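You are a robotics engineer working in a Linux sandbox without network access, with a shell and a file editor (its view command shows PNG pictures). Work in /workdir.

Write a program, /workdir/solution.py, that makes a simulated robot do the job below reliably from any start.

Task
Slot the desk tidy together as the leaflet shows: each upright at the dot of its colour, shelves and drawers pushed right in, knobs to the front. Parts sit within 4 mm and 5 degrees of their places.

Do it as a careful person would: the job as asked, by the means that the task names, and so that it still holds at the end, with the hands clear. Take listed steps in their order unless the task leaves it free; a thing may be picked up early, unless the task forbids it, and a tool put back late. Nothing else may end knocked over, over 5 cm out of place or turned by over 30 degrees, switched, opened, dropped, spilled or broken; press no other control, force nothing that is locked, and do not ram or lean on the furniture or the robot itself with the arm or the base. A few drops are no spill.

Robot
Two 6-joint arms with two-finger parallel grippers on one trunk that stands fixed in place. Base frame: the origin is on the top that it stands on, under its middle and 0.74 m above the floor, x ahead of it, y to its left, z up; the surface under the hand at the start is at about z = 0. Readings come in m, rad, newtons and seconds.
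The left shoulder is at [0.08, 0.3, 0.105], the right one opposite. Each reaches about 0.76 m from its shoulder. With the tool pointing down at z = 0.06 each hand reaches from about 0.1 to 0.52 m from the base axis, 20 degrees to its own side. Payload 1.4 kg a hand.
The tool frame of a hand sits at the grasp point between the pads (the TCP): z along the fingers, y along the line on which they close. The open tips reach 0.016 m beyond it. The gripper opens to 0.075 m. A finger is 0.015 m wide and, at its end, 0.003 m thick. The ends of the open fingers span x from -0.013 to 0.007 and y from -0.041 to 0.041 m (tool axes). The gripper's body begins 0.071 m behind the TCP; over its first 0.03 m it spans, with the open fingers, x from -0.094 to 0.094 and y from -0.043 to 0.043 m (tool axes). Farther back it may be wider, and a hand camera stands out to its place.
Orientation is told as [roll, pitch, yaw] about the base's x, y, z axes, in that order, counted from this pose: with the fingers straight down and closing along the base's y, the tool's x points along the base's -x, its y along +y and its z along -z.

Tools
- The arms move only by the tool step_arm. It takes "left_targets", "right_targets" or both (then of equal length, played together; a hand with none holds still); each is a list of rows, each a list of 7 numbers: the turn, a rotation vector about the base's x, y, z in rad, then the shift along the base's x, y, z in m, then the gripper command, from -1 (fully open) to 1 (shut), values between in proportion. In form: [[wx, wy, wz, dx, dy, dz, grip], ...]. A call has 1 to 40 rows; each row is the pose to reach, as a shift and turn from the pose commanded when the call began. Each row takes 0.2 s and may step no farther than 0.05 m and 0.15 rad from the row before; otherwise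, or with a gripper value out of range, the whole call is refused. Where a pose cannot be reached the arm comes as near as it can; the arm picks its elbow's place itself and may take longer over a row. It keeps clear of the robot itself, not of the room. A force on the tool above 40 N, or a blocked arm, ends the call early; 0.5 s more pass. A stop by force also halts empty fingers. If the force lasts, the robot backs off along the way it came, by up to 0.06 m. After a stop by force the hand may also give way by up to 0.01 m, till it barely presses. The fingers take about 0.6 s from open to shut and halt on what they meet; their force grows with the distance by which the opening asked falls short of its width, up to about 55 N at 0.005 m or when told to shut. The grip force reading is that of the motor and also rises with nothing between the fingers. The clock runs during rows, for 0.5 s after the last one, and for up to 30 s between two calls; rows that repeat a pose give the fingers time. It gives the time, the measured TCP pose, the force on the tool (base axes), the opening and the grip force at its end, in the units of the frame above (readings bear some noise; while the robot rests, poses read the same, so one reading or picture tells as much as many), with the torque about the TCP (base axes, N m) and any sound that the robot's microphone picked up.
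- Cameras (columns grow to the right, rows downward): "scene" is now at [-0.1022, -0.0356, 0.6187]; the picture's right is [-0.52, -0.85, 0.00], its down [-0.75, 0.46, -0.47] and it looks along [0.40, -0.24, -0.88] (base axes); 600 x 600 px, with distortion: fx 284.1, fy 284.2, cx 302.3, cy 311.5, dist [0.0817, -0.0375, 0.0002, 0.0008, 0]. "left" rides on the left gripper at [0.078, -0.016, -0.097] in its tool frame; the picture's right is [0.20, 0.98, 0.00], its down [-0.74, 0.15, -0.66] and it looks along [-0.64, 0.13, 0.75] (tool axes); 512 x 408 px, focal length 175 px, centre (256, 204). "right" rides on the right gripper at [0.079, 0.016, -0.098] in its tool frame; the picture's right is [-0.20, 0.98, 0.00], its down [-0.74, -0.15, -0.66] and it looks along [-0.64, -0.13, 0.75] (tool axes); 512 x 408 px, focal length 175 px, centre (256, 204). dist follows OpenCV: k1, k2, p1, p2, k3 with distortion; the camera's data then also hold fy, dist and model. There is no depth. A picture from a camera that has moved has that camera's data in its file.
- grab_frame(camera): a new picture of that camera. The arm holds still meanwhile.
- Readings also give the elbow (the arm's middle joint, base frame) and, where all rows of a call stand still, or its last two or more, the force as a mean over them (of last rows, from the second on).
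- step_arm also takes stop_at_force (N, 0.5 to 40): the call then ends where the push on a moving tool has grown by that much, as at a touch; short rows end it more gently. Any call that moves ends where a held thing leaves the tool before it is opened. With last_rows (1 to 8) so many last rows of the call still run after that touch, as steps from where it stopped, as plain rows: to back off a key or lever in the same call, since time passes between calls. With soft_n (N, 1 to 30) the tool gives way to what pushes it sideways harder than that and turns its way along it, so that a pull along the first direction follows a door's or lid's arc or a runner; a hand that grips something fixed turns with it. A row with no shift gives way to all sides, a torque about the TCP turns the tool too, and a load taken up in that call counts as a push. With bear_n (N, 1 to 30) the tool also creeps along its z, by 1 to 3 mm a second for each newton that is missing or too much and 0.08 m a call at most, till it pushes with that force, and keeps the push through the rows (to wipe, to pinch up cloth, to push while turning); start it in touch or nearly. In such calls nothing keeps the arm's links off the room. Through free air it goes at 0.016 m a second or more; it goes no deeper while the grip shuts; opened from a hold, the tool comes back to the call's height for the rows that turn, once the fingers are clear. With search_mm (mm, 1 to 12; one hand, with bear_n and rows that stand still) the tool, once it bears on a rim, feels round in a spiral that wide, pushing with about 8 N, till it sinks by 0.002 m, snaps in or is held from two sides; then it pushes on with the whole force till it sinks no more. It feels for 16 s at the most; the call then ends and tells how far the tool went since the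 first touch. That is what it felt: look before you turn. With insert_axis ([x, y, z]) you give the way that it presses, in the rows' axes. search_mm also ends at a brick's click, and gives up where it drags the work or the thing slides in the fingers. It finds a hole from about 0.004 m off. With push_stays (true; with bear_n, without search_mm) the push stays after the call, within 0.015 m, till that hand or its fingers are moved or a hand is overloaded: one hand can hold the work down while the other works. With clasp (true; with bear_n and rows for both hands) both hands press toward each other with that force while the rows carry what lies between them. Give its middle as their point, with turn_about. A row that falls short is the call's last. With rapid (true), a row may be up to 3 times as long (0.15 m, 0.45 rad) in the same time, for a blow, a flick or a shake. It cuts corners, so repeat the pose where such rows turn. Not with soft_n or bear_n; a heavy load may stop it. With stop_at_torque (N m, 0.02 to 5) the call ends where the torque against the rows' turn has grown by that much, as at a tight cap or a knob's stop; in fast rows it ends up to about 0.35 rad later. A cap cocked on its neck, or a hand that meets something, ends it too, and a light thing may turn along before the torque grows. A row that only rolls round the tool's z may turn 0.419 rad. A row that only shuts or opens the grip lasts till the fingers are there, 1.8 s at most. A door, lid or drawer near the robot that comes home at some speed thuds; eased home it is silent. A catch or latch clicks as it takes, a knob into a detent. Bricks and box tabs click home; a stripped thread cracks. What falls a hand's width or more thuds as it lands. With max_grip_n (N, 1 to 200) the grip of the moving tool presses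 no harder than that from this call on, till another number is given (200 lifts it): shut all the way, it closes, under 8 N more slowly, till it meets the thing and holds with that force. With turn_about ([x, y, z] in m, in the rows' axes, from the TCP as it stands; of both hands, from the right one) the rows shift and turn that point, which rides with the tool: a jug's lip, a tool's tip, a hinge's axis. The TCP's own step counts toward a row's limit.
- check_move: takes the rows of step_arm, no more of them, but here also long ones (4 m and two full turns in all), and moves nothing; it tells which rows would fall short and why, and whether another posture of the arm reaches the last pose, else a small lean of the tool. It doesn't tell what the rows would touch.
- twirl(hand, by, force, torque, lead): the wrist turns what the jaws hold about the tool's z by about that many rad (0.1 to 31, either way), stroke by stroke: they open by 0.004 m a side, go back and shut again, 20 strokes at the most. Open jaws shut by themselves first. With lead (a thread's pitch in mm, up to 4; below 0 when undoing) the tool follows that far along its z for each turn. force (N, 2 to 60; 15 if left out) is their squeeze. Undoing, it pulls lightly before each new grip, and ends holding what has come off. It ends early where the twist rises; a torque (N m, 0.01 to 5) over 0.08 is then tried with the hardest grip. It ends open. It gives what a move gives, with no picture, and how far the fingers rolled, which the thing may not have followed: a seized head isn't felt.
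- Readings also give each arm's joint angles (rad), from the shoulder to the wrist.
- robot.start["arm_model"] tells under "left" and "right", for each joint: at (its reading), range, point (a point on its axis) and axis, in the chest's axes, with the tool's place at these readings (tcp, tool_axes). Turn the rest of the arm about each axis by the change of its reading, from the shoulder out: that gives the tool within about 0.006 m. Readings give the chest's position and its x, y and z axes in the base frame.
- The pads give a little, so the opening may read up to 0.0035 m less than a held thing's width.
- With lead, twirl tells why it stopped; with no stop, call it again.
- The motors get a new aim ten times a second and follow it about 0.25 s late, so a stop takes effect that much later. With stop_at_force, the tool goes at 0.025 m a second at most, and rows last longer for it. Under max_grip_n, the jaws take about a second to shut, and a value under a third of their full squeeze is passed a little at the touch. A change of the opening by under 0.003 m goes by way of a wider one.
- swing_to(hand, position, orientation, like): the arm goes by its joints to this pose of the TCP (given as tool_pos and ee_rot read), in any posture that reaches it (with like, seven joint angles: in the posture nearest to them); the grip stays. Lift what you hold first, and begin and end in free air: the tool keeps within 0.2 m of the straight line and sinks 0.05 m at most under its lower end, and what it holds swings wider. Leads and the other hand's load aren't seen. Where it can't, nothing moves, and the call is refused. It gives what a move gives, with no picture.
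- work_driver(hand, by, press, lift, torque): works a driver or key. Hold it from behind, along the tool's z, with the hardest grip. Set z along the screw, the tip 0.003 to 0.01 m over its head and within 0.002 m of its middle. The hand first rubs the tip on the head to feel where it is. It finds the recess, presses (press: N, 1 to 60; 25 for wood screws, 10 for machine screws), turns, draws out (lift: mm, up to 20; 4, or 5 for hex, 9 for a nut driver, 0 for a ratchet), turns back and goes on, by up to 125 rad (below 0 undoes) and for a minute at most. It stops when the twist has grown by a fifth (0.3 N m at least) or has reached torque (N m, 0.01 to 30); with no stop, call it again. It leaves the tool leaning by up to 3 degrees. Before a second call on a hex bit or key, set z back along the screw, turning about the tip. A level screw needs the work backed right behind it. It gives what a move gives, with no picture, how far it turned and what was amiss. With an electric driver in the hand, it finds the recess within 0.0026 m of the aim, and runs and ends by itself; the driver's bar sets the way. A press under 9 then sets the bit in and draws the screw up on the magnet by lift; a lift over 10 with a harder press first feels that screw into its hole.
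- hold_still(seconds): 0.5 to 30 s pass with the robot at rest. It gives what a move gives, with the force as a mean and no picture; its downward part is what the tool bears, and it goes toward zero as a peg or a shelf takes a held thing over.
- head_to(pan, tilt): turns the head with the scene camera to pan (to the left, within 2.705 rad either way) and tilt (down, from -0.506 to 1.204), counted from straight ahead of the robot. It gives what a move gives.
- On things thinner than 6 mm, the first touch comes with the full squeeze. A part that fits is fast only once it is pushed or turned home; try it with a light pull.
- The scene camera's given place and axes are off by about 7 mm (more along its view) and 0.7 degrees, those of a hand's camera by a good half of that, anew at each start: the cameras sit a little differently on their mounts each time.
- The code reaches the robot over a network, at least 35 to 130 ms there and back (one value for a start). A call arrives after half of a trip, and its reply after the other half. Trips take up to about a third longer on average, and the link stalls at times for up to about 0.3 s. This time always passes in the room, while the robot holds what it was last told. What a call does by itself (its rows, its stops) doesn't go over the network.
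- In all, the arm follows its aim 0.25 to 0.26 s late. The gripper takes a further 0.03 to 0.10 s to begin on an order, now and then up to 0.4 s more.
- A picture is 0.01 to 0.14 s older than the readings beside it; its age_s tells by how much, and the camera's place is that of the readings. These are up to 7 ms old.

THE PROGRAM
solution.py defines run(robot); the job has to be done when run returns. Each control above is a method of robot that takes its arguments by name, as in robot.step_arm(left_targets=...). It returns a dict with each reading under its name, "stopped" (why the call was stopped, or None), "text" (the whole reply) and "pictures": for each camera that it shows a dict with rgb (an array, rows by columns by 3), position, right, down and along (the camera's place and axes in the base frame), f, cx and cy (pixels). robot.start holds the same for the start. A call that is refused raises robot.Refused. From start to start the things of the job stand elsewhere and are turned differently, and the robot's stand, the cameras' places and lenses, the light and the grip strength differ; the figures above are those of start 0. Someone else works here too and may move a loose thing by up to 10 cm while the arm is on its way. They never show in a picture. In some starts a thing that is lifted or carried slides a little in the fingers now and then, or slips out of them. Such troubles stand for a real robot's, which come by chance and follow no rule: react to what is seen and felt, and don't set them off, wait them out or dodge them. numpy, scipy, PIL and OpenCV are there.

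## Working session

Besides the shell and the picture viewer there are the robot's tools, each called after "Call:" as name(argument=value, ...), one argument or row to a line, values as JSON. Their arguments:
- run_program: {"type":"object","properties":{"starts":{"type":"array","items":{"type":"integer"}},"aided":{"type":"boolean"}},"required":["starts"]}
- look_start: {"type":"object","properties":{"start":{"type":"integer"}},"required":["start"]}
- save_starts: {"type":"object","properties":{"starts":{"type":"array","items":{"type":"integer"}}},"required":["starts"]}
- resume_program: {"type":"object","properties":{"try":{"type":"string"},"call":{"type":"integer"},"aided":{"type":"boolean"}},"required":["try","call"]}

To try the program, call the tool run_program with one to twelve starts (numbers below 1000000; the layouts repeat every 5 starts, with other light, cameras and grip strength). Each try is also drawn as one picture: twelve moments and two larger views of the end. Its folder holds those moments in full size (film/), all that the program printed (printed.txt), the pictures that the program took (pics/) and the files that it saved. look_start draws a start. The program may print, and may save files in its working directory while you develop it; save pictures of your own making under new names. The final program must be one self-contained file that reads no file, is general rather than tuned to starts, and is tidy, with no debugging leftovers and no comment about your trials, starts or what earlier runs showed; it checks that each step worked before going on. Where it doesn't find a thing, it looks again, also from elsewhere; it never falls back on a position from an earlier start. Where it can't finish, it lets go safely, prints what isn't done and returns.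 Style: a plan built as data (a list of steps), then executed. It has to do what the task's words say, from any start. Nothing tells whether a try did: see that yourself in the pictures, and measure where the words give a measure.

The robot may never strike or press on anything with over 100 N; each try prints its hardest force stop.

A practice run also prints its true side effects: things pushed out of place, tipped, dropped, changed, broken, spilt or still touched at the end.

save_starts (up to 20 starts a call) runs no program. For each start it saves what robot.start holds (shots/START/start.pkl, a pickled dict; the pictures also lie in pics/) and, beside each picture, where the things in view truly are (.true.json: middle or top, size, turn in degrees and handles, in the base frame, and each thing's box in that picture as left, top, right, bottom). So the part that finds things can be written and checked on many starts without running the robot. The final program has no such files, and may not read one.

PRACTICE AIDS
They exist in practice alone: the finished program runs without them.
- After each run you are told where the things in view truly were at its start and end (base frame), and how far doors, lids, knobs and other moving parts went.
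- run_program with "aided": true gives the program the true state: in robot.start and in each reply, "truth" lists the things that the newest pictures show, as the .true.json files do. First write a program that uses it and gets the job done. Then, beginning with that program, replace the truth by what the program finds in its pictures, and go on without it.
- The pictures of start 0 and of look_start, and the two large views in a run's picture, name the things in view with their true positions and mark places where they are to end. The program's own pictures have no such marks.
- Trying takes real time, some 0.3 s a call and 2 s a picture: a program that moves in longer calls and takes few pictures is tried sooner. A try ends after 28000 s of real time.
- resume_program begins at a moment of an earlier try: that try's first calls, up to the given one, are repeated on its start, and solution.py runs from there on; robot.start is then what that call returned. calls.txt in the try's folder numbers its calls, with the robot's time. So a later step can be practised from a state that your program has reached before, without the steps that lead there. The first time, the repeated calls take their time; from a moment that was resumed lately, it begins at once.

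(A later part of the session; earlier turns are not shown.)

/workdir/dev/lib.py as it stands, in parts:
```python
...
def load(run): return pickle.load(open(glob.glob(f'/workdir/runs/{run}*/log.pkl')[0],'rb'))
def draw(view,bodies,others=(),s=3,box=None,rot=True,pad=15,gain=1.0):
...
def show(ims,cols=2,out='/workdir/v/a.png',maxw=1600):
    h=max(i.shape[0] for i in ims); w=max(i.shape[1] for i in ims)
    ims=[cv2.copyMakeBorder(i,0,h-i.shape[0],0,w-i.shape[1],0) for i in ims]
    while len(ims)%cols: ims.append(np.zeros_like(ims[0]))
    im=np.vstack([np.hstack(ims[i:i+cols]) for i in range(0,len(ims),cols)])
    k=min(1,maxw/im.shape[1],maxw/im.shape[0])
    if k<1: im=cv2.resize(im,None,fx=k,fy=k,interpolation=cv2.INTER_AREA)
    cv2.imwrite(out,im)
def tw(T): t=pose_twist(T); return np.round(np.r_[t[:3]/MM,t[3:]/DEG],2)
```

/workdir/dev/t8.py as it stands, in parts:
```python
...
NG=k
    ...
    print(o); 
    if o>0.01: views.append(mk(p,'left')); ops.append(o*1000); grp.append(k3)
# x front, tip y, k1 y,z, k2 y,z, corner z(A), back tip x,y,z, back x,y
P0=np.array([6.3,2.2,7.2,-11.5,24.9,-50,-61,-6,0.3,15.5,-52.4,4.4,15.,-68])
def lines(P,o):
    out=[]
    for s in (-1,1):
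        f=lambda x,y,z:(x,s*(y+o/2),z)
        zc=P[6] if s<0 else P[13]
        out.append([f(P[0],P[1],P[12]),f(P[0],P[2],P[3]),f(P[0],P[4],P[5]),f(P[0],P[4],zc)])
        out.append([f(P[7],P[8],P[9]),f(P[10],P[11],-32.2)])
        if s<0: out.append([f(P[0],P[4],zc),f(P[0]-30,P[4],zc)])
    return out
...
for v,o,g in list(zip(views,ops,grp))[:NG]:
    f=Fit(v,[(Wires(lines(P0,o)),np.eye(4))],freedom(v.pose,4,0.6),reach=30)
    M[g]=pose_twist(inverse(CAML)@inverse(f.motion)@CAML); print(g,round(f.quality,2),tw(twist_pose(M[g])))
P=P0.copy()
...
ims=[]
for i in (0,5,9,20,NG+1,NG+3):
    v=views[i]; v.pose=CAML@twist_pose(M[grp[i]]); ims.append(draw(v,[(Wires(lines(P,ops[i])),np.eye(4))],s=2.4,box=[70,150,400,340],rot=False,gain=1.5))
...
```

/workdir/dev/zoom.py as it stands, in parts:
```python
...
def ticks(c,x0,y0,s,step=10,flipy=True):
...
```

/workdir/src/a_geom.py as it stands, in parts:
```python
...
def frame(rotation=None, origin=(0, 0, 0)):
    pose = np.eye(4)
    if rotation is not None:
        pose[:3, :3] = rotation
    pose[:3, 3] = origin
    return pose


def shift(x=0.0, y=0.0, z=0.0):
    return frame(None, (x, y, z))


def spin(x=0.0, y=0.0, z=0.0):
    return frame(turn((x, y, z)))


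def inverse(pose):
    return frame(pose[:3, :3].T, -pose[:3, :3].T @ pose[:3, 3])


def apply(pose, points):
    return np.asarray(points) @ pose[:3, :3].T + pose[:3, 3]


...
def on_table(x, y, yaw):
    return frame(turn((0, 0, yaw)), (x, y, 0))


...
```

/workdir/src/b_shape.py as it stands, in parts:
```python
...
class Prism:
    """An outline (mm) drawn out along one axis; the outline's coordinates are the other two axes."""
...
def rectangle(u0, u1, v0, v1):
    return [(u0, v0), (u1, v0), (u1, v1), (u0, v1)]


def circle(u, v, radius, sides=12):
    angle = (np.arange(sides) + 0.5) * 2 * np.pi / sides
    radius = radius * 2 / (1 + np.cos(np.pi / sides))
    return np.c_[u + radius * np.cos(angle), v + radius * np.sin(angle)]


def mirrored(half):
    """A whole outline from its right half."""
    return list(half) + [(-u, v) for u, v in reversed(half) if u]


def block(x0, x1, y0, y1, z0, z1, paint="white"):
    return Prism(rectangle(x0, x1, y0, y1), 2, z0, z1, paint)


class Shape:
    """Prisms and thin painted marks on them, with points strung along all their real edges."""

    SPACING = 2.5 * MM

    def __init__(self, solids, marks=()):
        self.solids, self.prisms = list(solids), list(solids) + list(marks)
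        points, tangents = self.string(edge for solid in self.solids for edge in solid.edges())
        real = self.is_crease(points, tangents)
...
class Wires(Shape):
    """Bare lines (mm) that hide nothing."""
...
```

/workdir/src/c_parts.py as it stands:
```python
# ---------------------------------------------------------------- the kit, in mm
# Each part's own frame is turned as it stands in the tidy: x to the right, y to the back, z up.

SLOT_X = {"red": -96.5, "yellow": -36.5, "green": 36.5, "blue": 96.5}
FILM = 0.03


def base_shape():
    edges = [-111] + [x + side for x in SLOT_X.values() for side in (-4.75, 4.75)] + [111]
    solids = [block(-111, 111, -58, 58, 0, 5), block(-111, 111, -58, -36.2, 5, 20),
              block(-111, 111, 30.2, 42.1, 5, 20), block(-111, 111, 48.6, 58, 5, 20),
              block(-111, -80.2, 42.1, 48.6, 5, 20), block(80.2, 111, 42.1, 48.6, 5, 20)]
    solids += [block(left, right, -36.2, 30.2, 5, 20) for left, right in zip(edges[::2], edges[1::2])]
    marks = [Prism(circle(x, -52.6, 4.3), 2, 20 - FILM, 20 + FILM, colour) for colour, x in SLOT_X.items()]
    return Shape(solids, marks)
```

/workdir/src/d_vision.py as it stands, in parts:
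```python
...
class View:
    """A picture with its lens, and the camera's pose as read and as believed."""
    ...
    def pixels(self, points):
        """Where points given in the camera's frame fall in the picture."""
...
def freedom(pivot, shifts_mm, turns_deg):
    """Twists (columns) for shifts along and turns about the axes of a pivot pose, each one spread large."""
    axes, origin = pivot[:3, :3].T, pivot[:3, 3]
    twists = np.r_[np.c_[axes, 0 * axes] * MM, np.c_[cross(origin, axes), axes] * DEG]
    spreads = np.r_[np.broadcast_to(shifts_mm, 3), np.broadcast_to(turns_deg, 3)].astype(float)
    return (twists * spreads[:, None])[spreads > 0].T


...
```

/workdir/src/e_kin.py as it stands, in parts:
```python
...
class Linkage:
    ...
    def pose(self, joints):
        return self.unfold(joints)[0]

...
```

View /workdir/v/a.png

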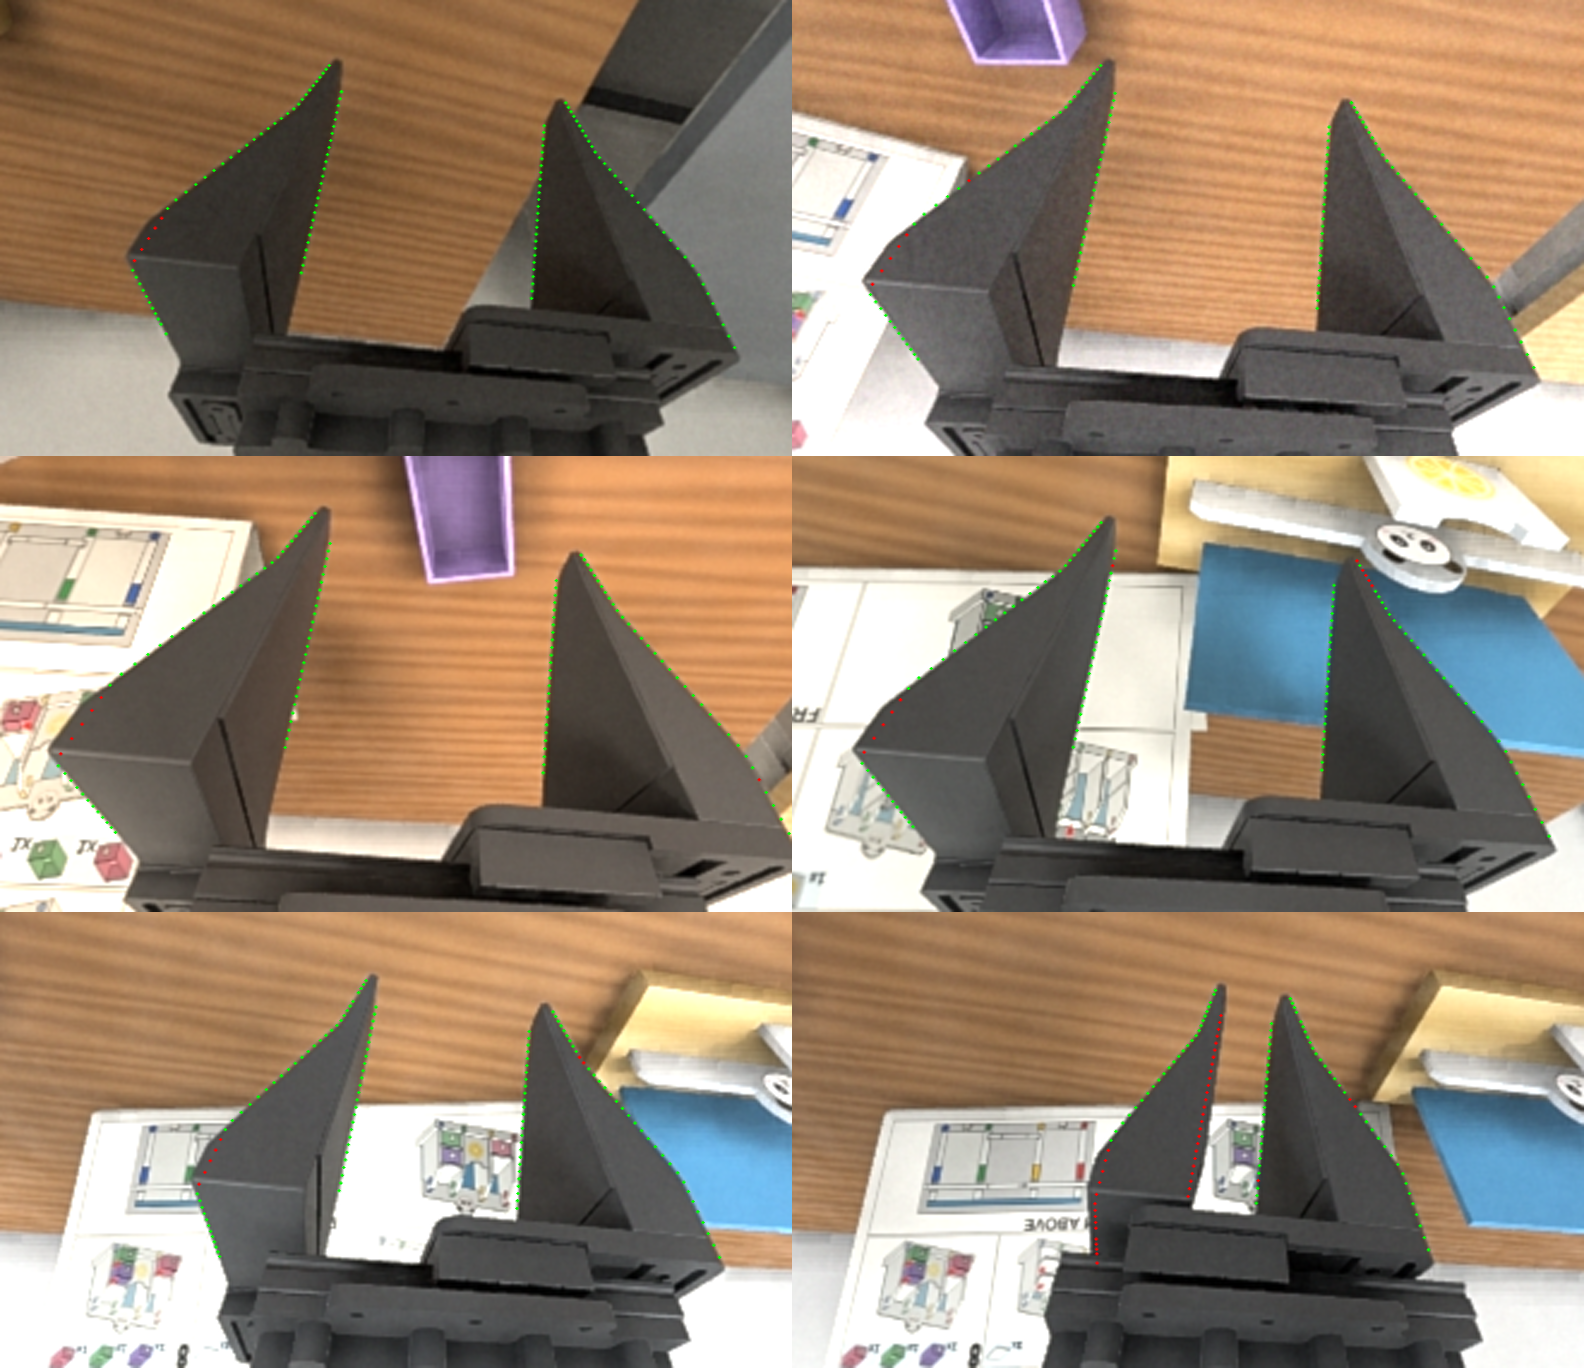

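```bash
cd /workdir/dev; python3 - <<'E'
s=open('t8.py').read()
s=s.replace("P0=np.array([6.3,2.2,7.2,-11.5,24.9,-50,-61,-6,0.3,15.5,-52.4,4.4,15.,-68])","P0=np.array([5.32,2.89,7.71,-11.26,23.38,-48.56,-61.5,-5.88,-0.38,15.32,-48.9,2.17,15.1,-67.95,25.3,-53.5])")
s=s.replace("out.append([f(P[0],P[1],P[12]),f(P[0],P[2],P[3]),f(P[0],P[4],P[5]),f(P[0],P[4],zc)])","ky,kz=(P[14],P[15]) if s<0 else (P[4],P[5])\n        out.append([f(P[0],P[1],P[12]),f(P[0],P[2],P[3]),f(P[0],ky,kz),f(P[0],ky,zc)])")
s=s.replace("if s<0: out.append([f(P[0],P[4],zc),f(P[0]-30,P[4],zc)])","if s<0: out.append([f(P[0],ky,zc),f(P[0]-30,ky,zc)])")
s=s.replace("if o>0.01","if o>0.03").replace("NG+1,NG+3","NG+1,NG+2").replace("freedom(v.pose,4,0.6)","freedom(v.pose,(3,3,5),0.3)")
s+="\npickle.dump((M,grp,ops),open('mounts.pkl','wb'))\n"
open('t8.py','w').write(s)
E
python3 t8.py | tail -75 | cut -c1-170 | awk 'NR<12 || (NR>34 && NR<44) || NR>73'
```

```text
0.0749
0.056
0.0381
0.0189
0.0
0 0.85 [-0.66 -0.51 -9.62  0.15 -0.11 -0.21]
1 0.89 [ 4.49  2.92  3.89 -0.17 -0.01 -0.09]
2 0.79 [ 4.95 -0.89  3.78  0.02  0.12 -0.14]
3 0.8 [-3.34 -1.    3.21  0.24 -0.12 -0.07]
4 0.89 [-4.16 -0.27 -6.97  0.04  0.03  0.22]
5 0.92 [ 2.52 -1.88 -1.98  0.02  0.21  0.24]
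29 0.92 [-1.44 -1.04  7.53  0.06  0.1   0.24]
30 0.94 [ 0.9  -1.94 -6.25 -0.08  0.1   0.18]
31 0.85 [-1.22  1.24  3.6  -0.15 -0.15 -0.18]
0 [  5.89   2.69   7.54 -11.64  22.95 -48.5  -61.5   -5.61  -0.45  14.79 -48.33   2.08  15.1  -68.77  25.22 -53.76] 0.510393989335771
1 [  5.91   2.7    7.55 -11.71  22.92 -48.51 -61.52  -5.4   -0.47  14.9  -48.33   2.08  15.04 -68.06  25.22 -53.79] 0.5064392448440184
2 [  5.9    2.68   7.54 -11.71  22.92 -48.51 -61.53  -5.45  -0.47  14.83 -48.34   2.09  15.07 -67.89  25.22 -53.81] 0.48064823508671245
3 [  5.89   2.66   7.52 -11.75  22.92 -48.51 -61.56  -5.35  -0.49  14.91 -48.21   2.05  15.05 -67.94  25.21 -53.82] 0.47976682063546155
4 [  5.9    2.67   7.53 -11.68  22.9  -48.51 -61.53  -5.27  -0.51  14.86 -48.37   2.09  15.04 -68.12  25.22 -53.8 ] 0.47999199442336055
[[-0.8  -0.44 -9.79  0.27 -0.03 -0.21]
 [-1.77  0.84  3.5  -0.27  0.09 -0.27]]
[-0.205 -0.021  0.148  0.042  0.077  0.102] [2.883 2.14  4.683 0.186 0.228 0.243]
```

```bash
cd /workdir; cat >> src/c_parts.py <<'E'
E
cd dev; cat > m1.py <<'E'
from lib import *
from zoom import ticks
def upright0(col):
    o=[(-36,5.5),(30,5.5),(30,20),(42,20),(42,148.5),(27.3,148.5),(27.3,133),(20.7,133),(20.7,148.5),(-3,148.5),(-48,112),(-48,20),(-36,20)]
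    return Shape([Prism(o,0,-4.5,4.5)])
def holder0(): return Shape([block(-80,80,-50,50,0,20,'pine')])
def rect(v,P,ur,vr,s=5,gain=1.0):
    """P: pose whose x,y axes span the plane"""
    U,V=np.meshgrid(np.arange(ur[0],ur[1],1/s),np.arange(vr[1],vr[0],-1/s))
    px=v.pixels(apply(inverse(v.pose)@P,np.stack([U,V,0*U],-1)*MM))
    im=cv2.remap(v.rgb,px.astype(np.float32),None,cv2.INTER_CUBIC)
    return ticks(np.ascontiguousarray(np.clip(im[...,::-1]*gain,0,255).astype(np.uint8)),ur[0],vr[1],s)
YZ=frame(np.array([[0,0,1],[1,0,0],[0,1,0]])); XZ=spin(np.pi/2)
def picture(run,num):
    import json
    f=glob.glob(f'/workdir/runs/{run}*/pics/{num}_*.png')[0]
    d=json.load(open(f[:-4]+'.json')); d['rgb']=cv2.imread(f)[...,::-1]; return View(d)
if __name__=='__main__':
    H=on_table(0.146,-0.13,-68*DEG)
    B=[(holder0(),H)]+[(upright0(0),H@shift(x*MM)) for x in (-57,-19,19,57)]
    ims=[];r=[]
    for n in ('048','051','053','061','064','066'):
        v=picture('006',n)
        f=Fit(v,B,freedom(v.pose,7,2),reach=24); v.pose=inverse(f.motion)@v.pose; print(n,f.quality,tw(f.motion))
        ims.append(draw(v,B,s=3))
    show(ims,3)
E
python3 m1.py
```

```text
048 0.625458230309961 [-8.13 -7.12 11.34 -1.96  1.01  0.33]
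051 0.5196150766974863 [-5.27 -5.19 15.71 -1.59  2.15 -3.5 ]
053 0.487507861141431 [-13.32 -14.36  10.21  -2.57   1.41   1.01]
061 0.5027147366145561 [ 8.66  2.75 11.65  0.72  0.14 -0.79]
064 0.5045818211841971 [ 2.09 11.46 13.26  0.94  1.06 -0.58]
066 0.5764271229738327 [ 3.31 11.91  5.04  1.97  0.6  -0.63]
```

View /workdir/v/a.png

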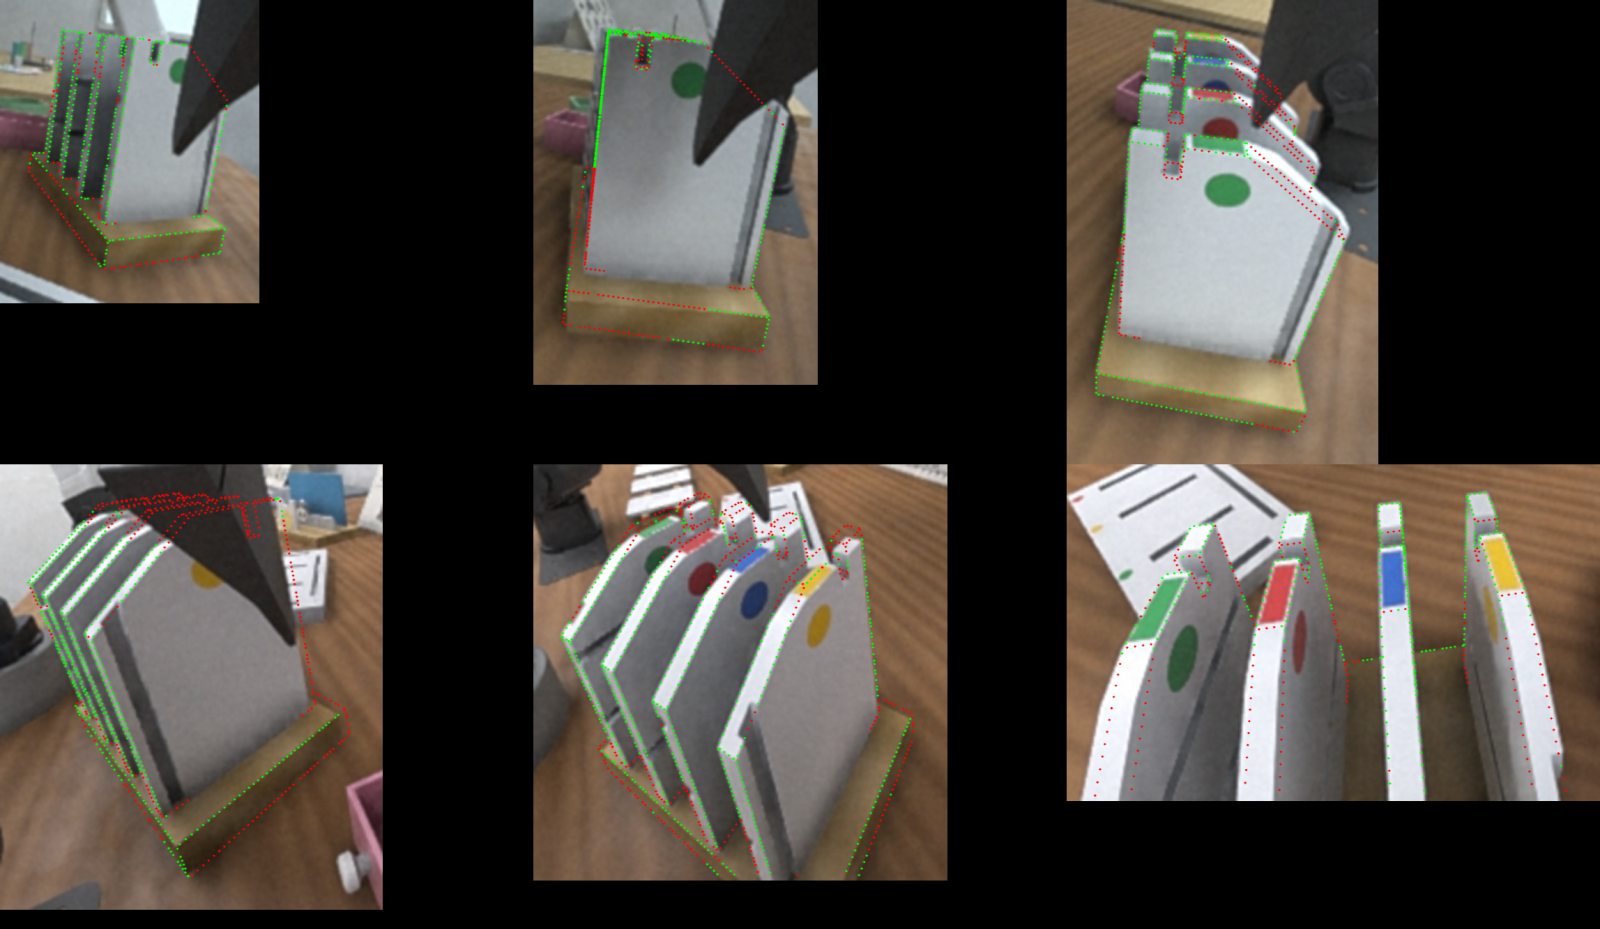

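```bash
cd /workdir/dev; cat > m2.py <<'E'
from m1 import *
def upright0(col):
    o=[(-36,5.5),(30,5.5),(30,20),(42,20),(42,148.5),(27.3,148.5),(27.3,133),(20.7,133),(20.7,148.5),(-3,148.5),(-18,143),(-34,130),(-48,110),(-48,20),(-36,20)]
    return Shape([Prism(o,0,-4.5,4.5)])
H=on_table(0.146,-0.13,-68*DEG)
B=[(holder0(),H)]+[(upright0(0),H@shift(x*MM)) for x in (-57,-19,19,57)]
ims=[];r=[]
for n,x in (('051',-61.5),('053',-61.5),('061',61.5),('064',61.5)):
    v=picture('006',n)
    for k in range(2):
        f=Fit(v,B,freedom(v.pose,7,2),reach=24 if k==0 else 8); v.pose=inverse(f.motion)@v.pose; print(n,f.quality,tw(f.motion))
    ims.append(draw(v,B,s=3))
    r.append(rect(v,H@shift(x*MM)@YZ,(-60,55),(0,160),3.4,1.1))
show(ims+r,4)
E
python3 m2.py
```

```text
051 0.5209238369768436 [-5.18 -4.98 15.92 -1.54  2.12 -3.52]
051 0.44118268053038057 [-2.26 -0.98  1.77  0.99 -0.29  1.7 ]
053 0.6104794493211834 [-13.32 -14.27  10.4   -2.56   1.43   0.99]
053 0.6123283660080813 [-0.02 -0.05 -0.06 -0.01 -0.02  0.02]
061 0.506766944803165 [ 6.03 11.39  5.75  1.47  0.35 -0.67]
061 0.4964538904720306 [-0.01  0.01  0.13  0.02  0.02 -0.  ]
064 0.6340423077851653 [ 2.18 14.2   7.96  1.76  0.91 -0.55]
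064 0.634360641751003 [ 0.    0.01  0.01  0.    0.   -0.  ]
```

View /workdir/v/a.png

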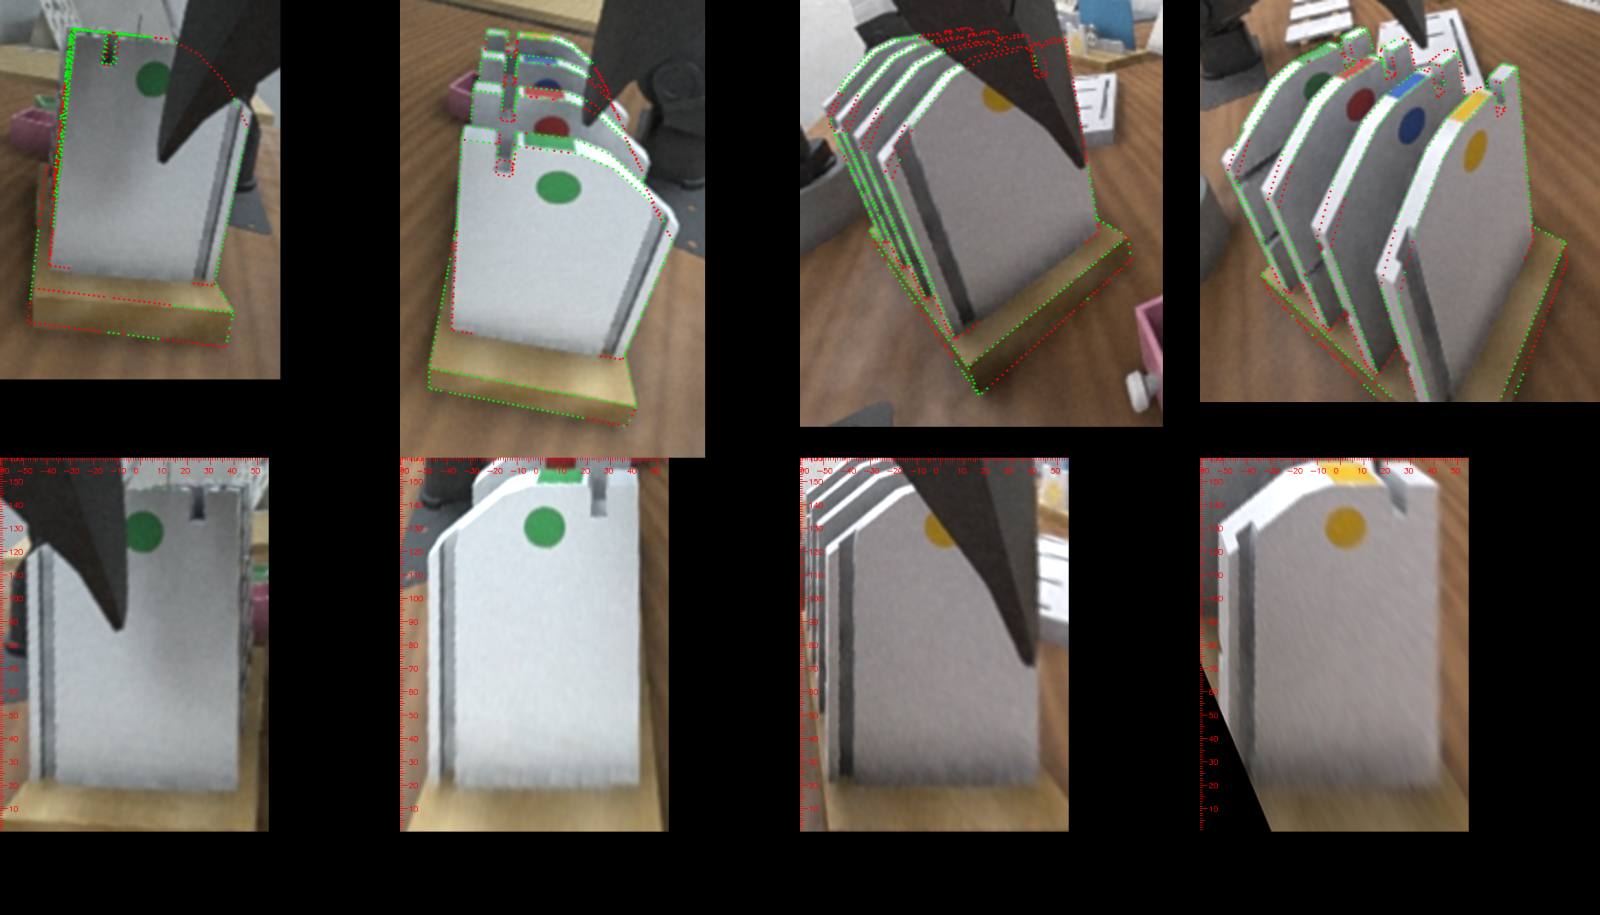

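```bash
cd /workdir/dev; cat > m3.py <<'E'
from m1 import *
H=on_table(0.386,0.404,-75*DEG)
hold=Shape([block(-125,125,-55,55,0,20,'pine')])
board=Shape([Prism(mirrored([(0,5.5),(80,5.5),(80,20),(101,20),(101,124),(0,124)]),1,-3,3,'board')])
rail=Shape([Prism(rectangle(-111,111,5,37),1,-3,3),Prism(circle(0,47,25,16),1,-3,3)])
panel=Shape([Prism(rectangle(-35,35,5,79),1,-3,3)])
B=[(hold,H),(board,H@shift(y=.036)),(rail,H),(panel,H@shift(y=-.036))]
ims=[];r=[]
for n in ('040','042','000'):
    v=picture('006',n) if n!='000' else View(pickle.load(open('../shots/4/start.pkl','rb'))['pictures']['left'])
    for k in range(2):
        f=Fit(v,B,freedom(v.pose,7,2),reach=24 if k==0 else 8); v.pose=inverse(f.motion)@v.pose; print(n,f.quality,tw(f.motion))
    ims.append(draw(v,B,s=2.5))
    r.append(rect(v,H@shift(y=-.003)@XZ,(-125,125),(0,90),3.1,1.1))
    r.append(rect(v,H@shift(y=-.039)@XZ,(-60,60),(0,90),5,1.1))
show(ims+r[::2]+r[1::2],3,maxw=2000)
E
python3 m3.py
```

```text
040 0.440786738530571 [ 8.04 -6.25 -2.47  0.19 -0.85  0.9 ]
040 0.44322067540288984 [ 0.33 -0.26 -0.94  0.07 -0.08  0.04]
042 0.5135316941835245 [ 6.77 -6.9  -0.09 -0.14 -1.03  0.74]
042 0.513212162323363 [ 0.07 -0.07 -0.01  0.01  0.    0.01]
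000 0.5806075560081164 [  5.24 -12.18  -3.59  -0.22  -0.92   0.98]
000 0.5817848531859995 [ 0.01 -0.01 -0.05  0.   -0.    0.  ]
```

View /workdir/v/a.png

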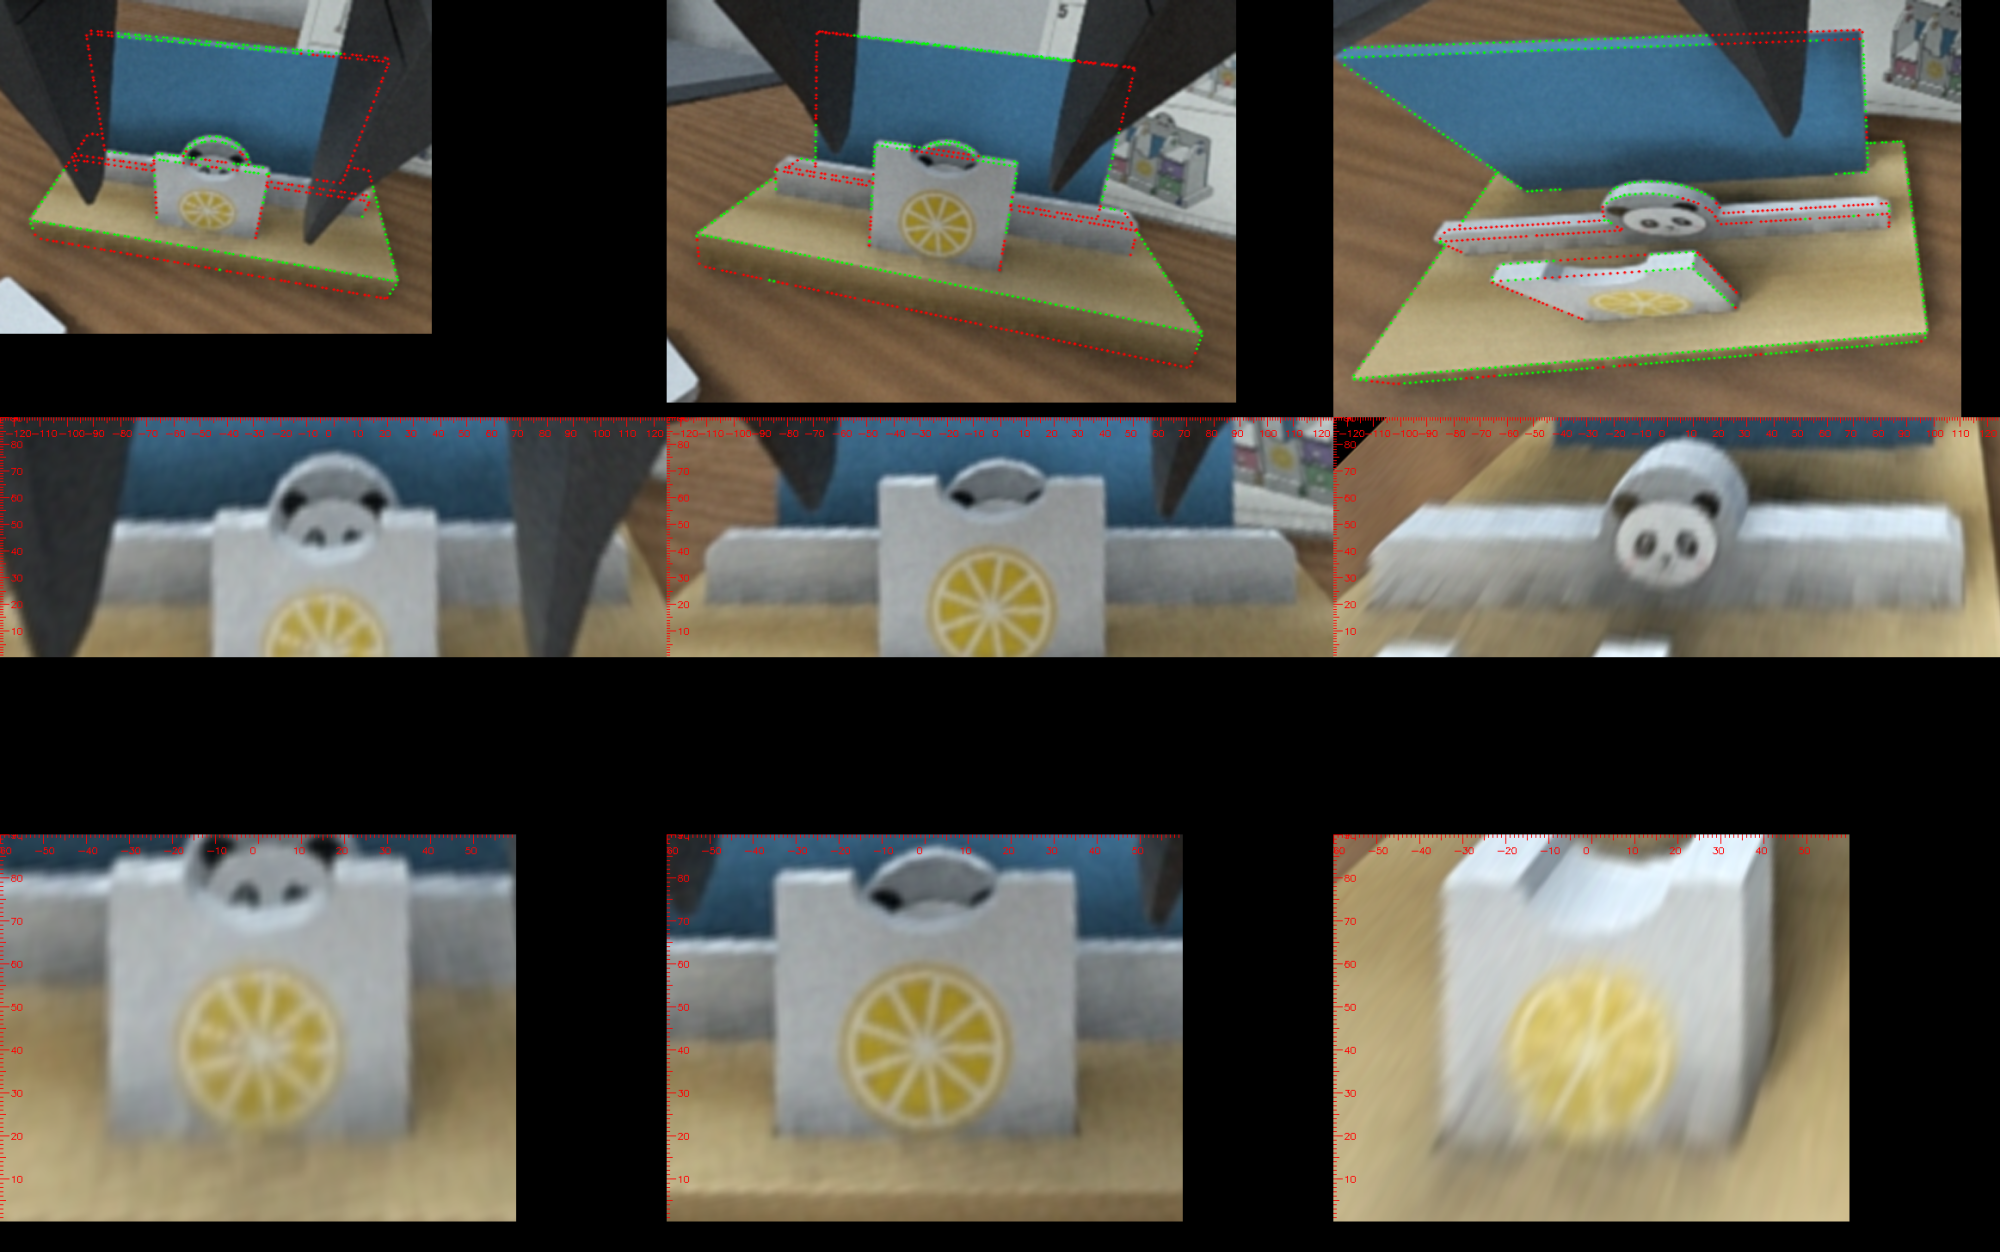

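```bash
cd /workdir; python3 - <<'E'
s=open('/workdir/src/b_shape.py').read()
s=s.replace('''def block(x0,''','''def band(outline, axis, low, high):
    """The piece of an outline that lies between two levels of one coordinate."""
    outline = list(np.array(outline, float))
    for level, sign in ((low, 1), (high, -1)):
        kept = []
        for first, last in zip(outline, outline[1:] + outline[:1]):
            a, b = sign * (first[axis] - level), sign * (last[axis] - level)
            kept += [first] * int(a >= 0) + ([first + (last - first) * a / (a - b)] if a * b < 0 else [])
        outline = kept
    return outline


def block(x0,''')
s=s.replace('''class Shape:''','''def spot(outline, axis, level, paint):
    return Prism(outline, axis, level - 0.03, level + 0.03, paint)


class Shape:''')
open('/workdir/src/b_shape.py','w').write(s)
E
cat > src/c_parts.py <<'E'
# ---------------------------------------------------------------- the kit, in mm
# Each part's own frame is turned as it stands in the tidy: x to the right, y to the back, z up.

SLOT_X = {"red": -96.5, "yellow": -36.5, "green": 36.5, "blue": 96.5}
SHELF_LEVELS = (57.0, 100.0)
PANEL_Y, RAIL_Y, BOARD_Y = -39.3, 24.0, 45.3


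def base_shape():
    edges = [-111] + [x + side for x in SLOT_X.values() for side in (-4.75, 4.75)] + [111]
    solids = [block(-111, 111, -58, 58, 0, 5, "dark"), block(-111, 111, -58, -36.2, 0, 20),
              block(-111, 111, 30.2, 42.1, 0, 20), block(-111, 111, 48.6, 58, 0, 20),
              block(-111, -80.2, 42.1, 48.6, 0, 20), block(80.2, 111, 42.1, 48.6, 0, 20)]
    solids[0] = block(-105, 105, -50, 50, 0, 5)
    solids += [block(left, right, -36.2, 30.2, 0, 20) for left, right in zip(edges[::2], edges[1::2])]
    return Shape(solids, [spot(circle(x, -52.6, 4.3), 2, 20, colour) for colour, x in SLOT_X.items()])


def upright_shape(colour, left, right):
    """left and right tell the grooves of each face: "panel", or the number of shelves."""
    profile = [(-36, 5.5), (30, 5.5), (30, 20), (42, 20), (42, 148), (27.3, 148), (27.3, 134), (20.7, 134),
               (20.7, 148), (0, 148), (-16, 143), (-48, 118), (-48, 20), (-36, 20)]
    solids = [Prism(profile, 0, -1.5, 1.5)]
    for side, grooves in ((-1, left), (1, right)):
        if grooves == "panel":
            axis, cuts = 0, [PANEL_Y - 3.3, PANEL_Y + 3.3]
        else:
            axis, cuts = 1, [level + rise for level in SHELF_LEVELS[:grooves] for rise in (0, 6.6)]
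        cuts = [-200] + cuts + [200]
        solids += [Prism(band(profile, axis, low, high), 0, 1.5 * side, 4.5 * side)
                   for low, high in zip(cuts[::2], cuts[1::2])]
    marks = [spot(circle(3, 130, 8.5), 0, side, colour) for side in (-4.5, 4.5)]
    return Shape(solids, marks + [spot(rectangle(-3.8, 3.8, 0.5, 18), 2, 148, colour)])


def board_shape():
    return Shape([Prism(mirrored([(80, 5.5), (80, 20), (101, 20), (101, 124)]), 1, -3, 3, "board")])


def rail_shape():
    outline = [(111, 0), (111, 32), (103, 40)]
    outline += [(24 * np.cos(a), 43 + 24 * np.sin(a)) for a in np.linspace(-0.125, 1.4, 6)]
    return Shape([Prism(mirrored(outline), 1, -3, 3)])


def panel_shape():
    outline = mirrored([(35, 0), (35, 74), (16, 74), (13, 68), (7, 64), (0, 63)])
    return Shape([Prism(outline, 1, -3, 3)], [spot(circle(0, 36, 19, 16), 1, -3, "yellow")])


def shelf_shape():
    return Shape([Prism(mirrored([(26.5, -45), (28.5, -43), (28.5, 43), (26.5, 45)]), 2, 0, 6)])


def drawer_shape(paint):
    solids = [block(-24.5, 24.5, -45, 45, 0, 3, paint), Prism(circle(0, 17.5, 6.5, 10), 1, -55, -50),
              Prism(circle(0, 17.5, 3.5, 8), 1, -50, -45)]
    for side in (-1, 1):
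        solids += [block(*sorted((21.5 * side, 24.5 * side)), -45, 45, 0, 35, paint),
                   block(-24.5, 24.5, *sorted((42 * side, 45 * side)), 0, 35, paint)]
    return Shape(solids)


def rest_shape():
    return Shape([block(-125, 125, y - 5, y + 5, 0, 14, "pine") for y in (-22, 22)])


def leaflet_shape():
    return Shape([Prism([(-96, 0), (96, 0), (0, 265)], 0, -210, 210)])


# ---------------------------------------------------------------- the gripper, in mm in the tool's frame

def finger_lines(hand, opening):
    """The edges of the two fingers that stand out in the hand's own camera."""
    lines = []
    for near, (bend, top) in ((True, ((25.2, -53.8), -61.5)), (False, ((22.9, -48.5), -68))):
        outer = [(5.9, 2.7, 15), (5.9, 7.5, -11.7), (5.9, *bend), (5.9, bend[0], top)]
        outer += [(-24, bend[0], top)] * near
        side = -1 if near == (hand == "left") else 1
        lines += [[(x, side * (y + opening / MM / 2), z) for x, y, z in line]
                  for line in (outer, [(-5.3, -0.5, 14.9), (-48.4, 2.1, -32.2)])]
    return lines


def gripper_lumps(opening):
    """Corners of convex lumps that together cover the fingers and the gripper's body."""
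    cuts = [(-6, 0, 3, 16), (-30, 1, 7.6, -12), (-66, 3, 25, -50), (-90, 4, 25.5, -68)]
    lumps = []
    for side in (-1, 1):
        rings = [[(x, side * (y + opening / MM / 2), z) for x in (6, back) for y in (inner, outer)]
                 for back, inner, outer, z in cuts]
        lumps += [lower + upper for lower, upper in zip(rings, rings[1:])]
    lumps.append([(x, y, z) for x in (6, -94) for y in (-48, 48) for z in (-63, -100)])
    lumps.append([(x, y, z) for x in (-14, -74) for y in (-30, 30) for z in (-100, -165)])
    return np.array(lumps) * MM
E
cd dev; cat > m4.py <<'E'
from m1 import *
def mount(v,h):
    Tm=CAM[h]; v0=v.pose.copy(); tool=v.read@inverse(Tm)
    f=Fit(v,[(Wires(finger_lines(h,0.075)),tool)],freedom(v.pose,(3,3,5),0.3),reach=30)
    return inverse(tool)@inverse(f.motion)@v.pose, f.quality
CAM = {'left': frame(Rotation.from_matrix(np.array([[0.2033,-0.7384,-0.643],[0.9791,0.1536,0.1333],[0.0004,-0.6566,0.7543]])).as_matrix(), [0.0783,-0.0165,-0.0977]),
       'right': frame(Rotation.from_matrix(np.array([[-0.2029,-0.7384,-0.643],[0.9792,-0.1534,-0.1333],[0.0,-0.6566,0.7543]])).as_matrix(), [0.0783,0.0165,-0.0975])}
def blind(v,M,op):
    m=np.zeros(v.blind.shape,np.uint8)
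    for l in gripper_lumps(op):
        cv2.fillConvexPoly(m,cv2.convexHull(np.round(v.pixels(apply(inverse(M),l))).astype(np.int32)),1)
    return cv2.dilate(m,np.ones((3,3),np.uint8))>0
if __name__=='__main__':
    ims=[]
    for run,n,h,op in (('006','000_left','left',.075),('006','000_right','right',.075),('009','129','left',.019),('009','131','left',0)):
        import json
        def pic(run,n):
            f=glob.glob(f'/workdir/runs/{run}*/pics/{n}*.png')[0]
            d=json.load(open(f[:-4]+'.json')); d['rgb']=cv2.imread(f)[...,::-1]; return View(d)
        M,q=mount(pic(run,'000_'+h),h); v=pic(run,n); b=blind(v,M,op); print(q)
        im=np.clip(v.rgb[...,::-1]*1.4,0,255).astype(np.uint8); im[b,2]=np.clip(im[b,2].astype(int)+60,0,255)
        ims.append(cv2.resize(im[140:,60:420],None,fx=2,fy=2))
    show(ims,2)
E
python3 m4.py
```

```text
0.9245339878141102
0.8439265080762091
0.8878250715770015
0.8878250715770015
```

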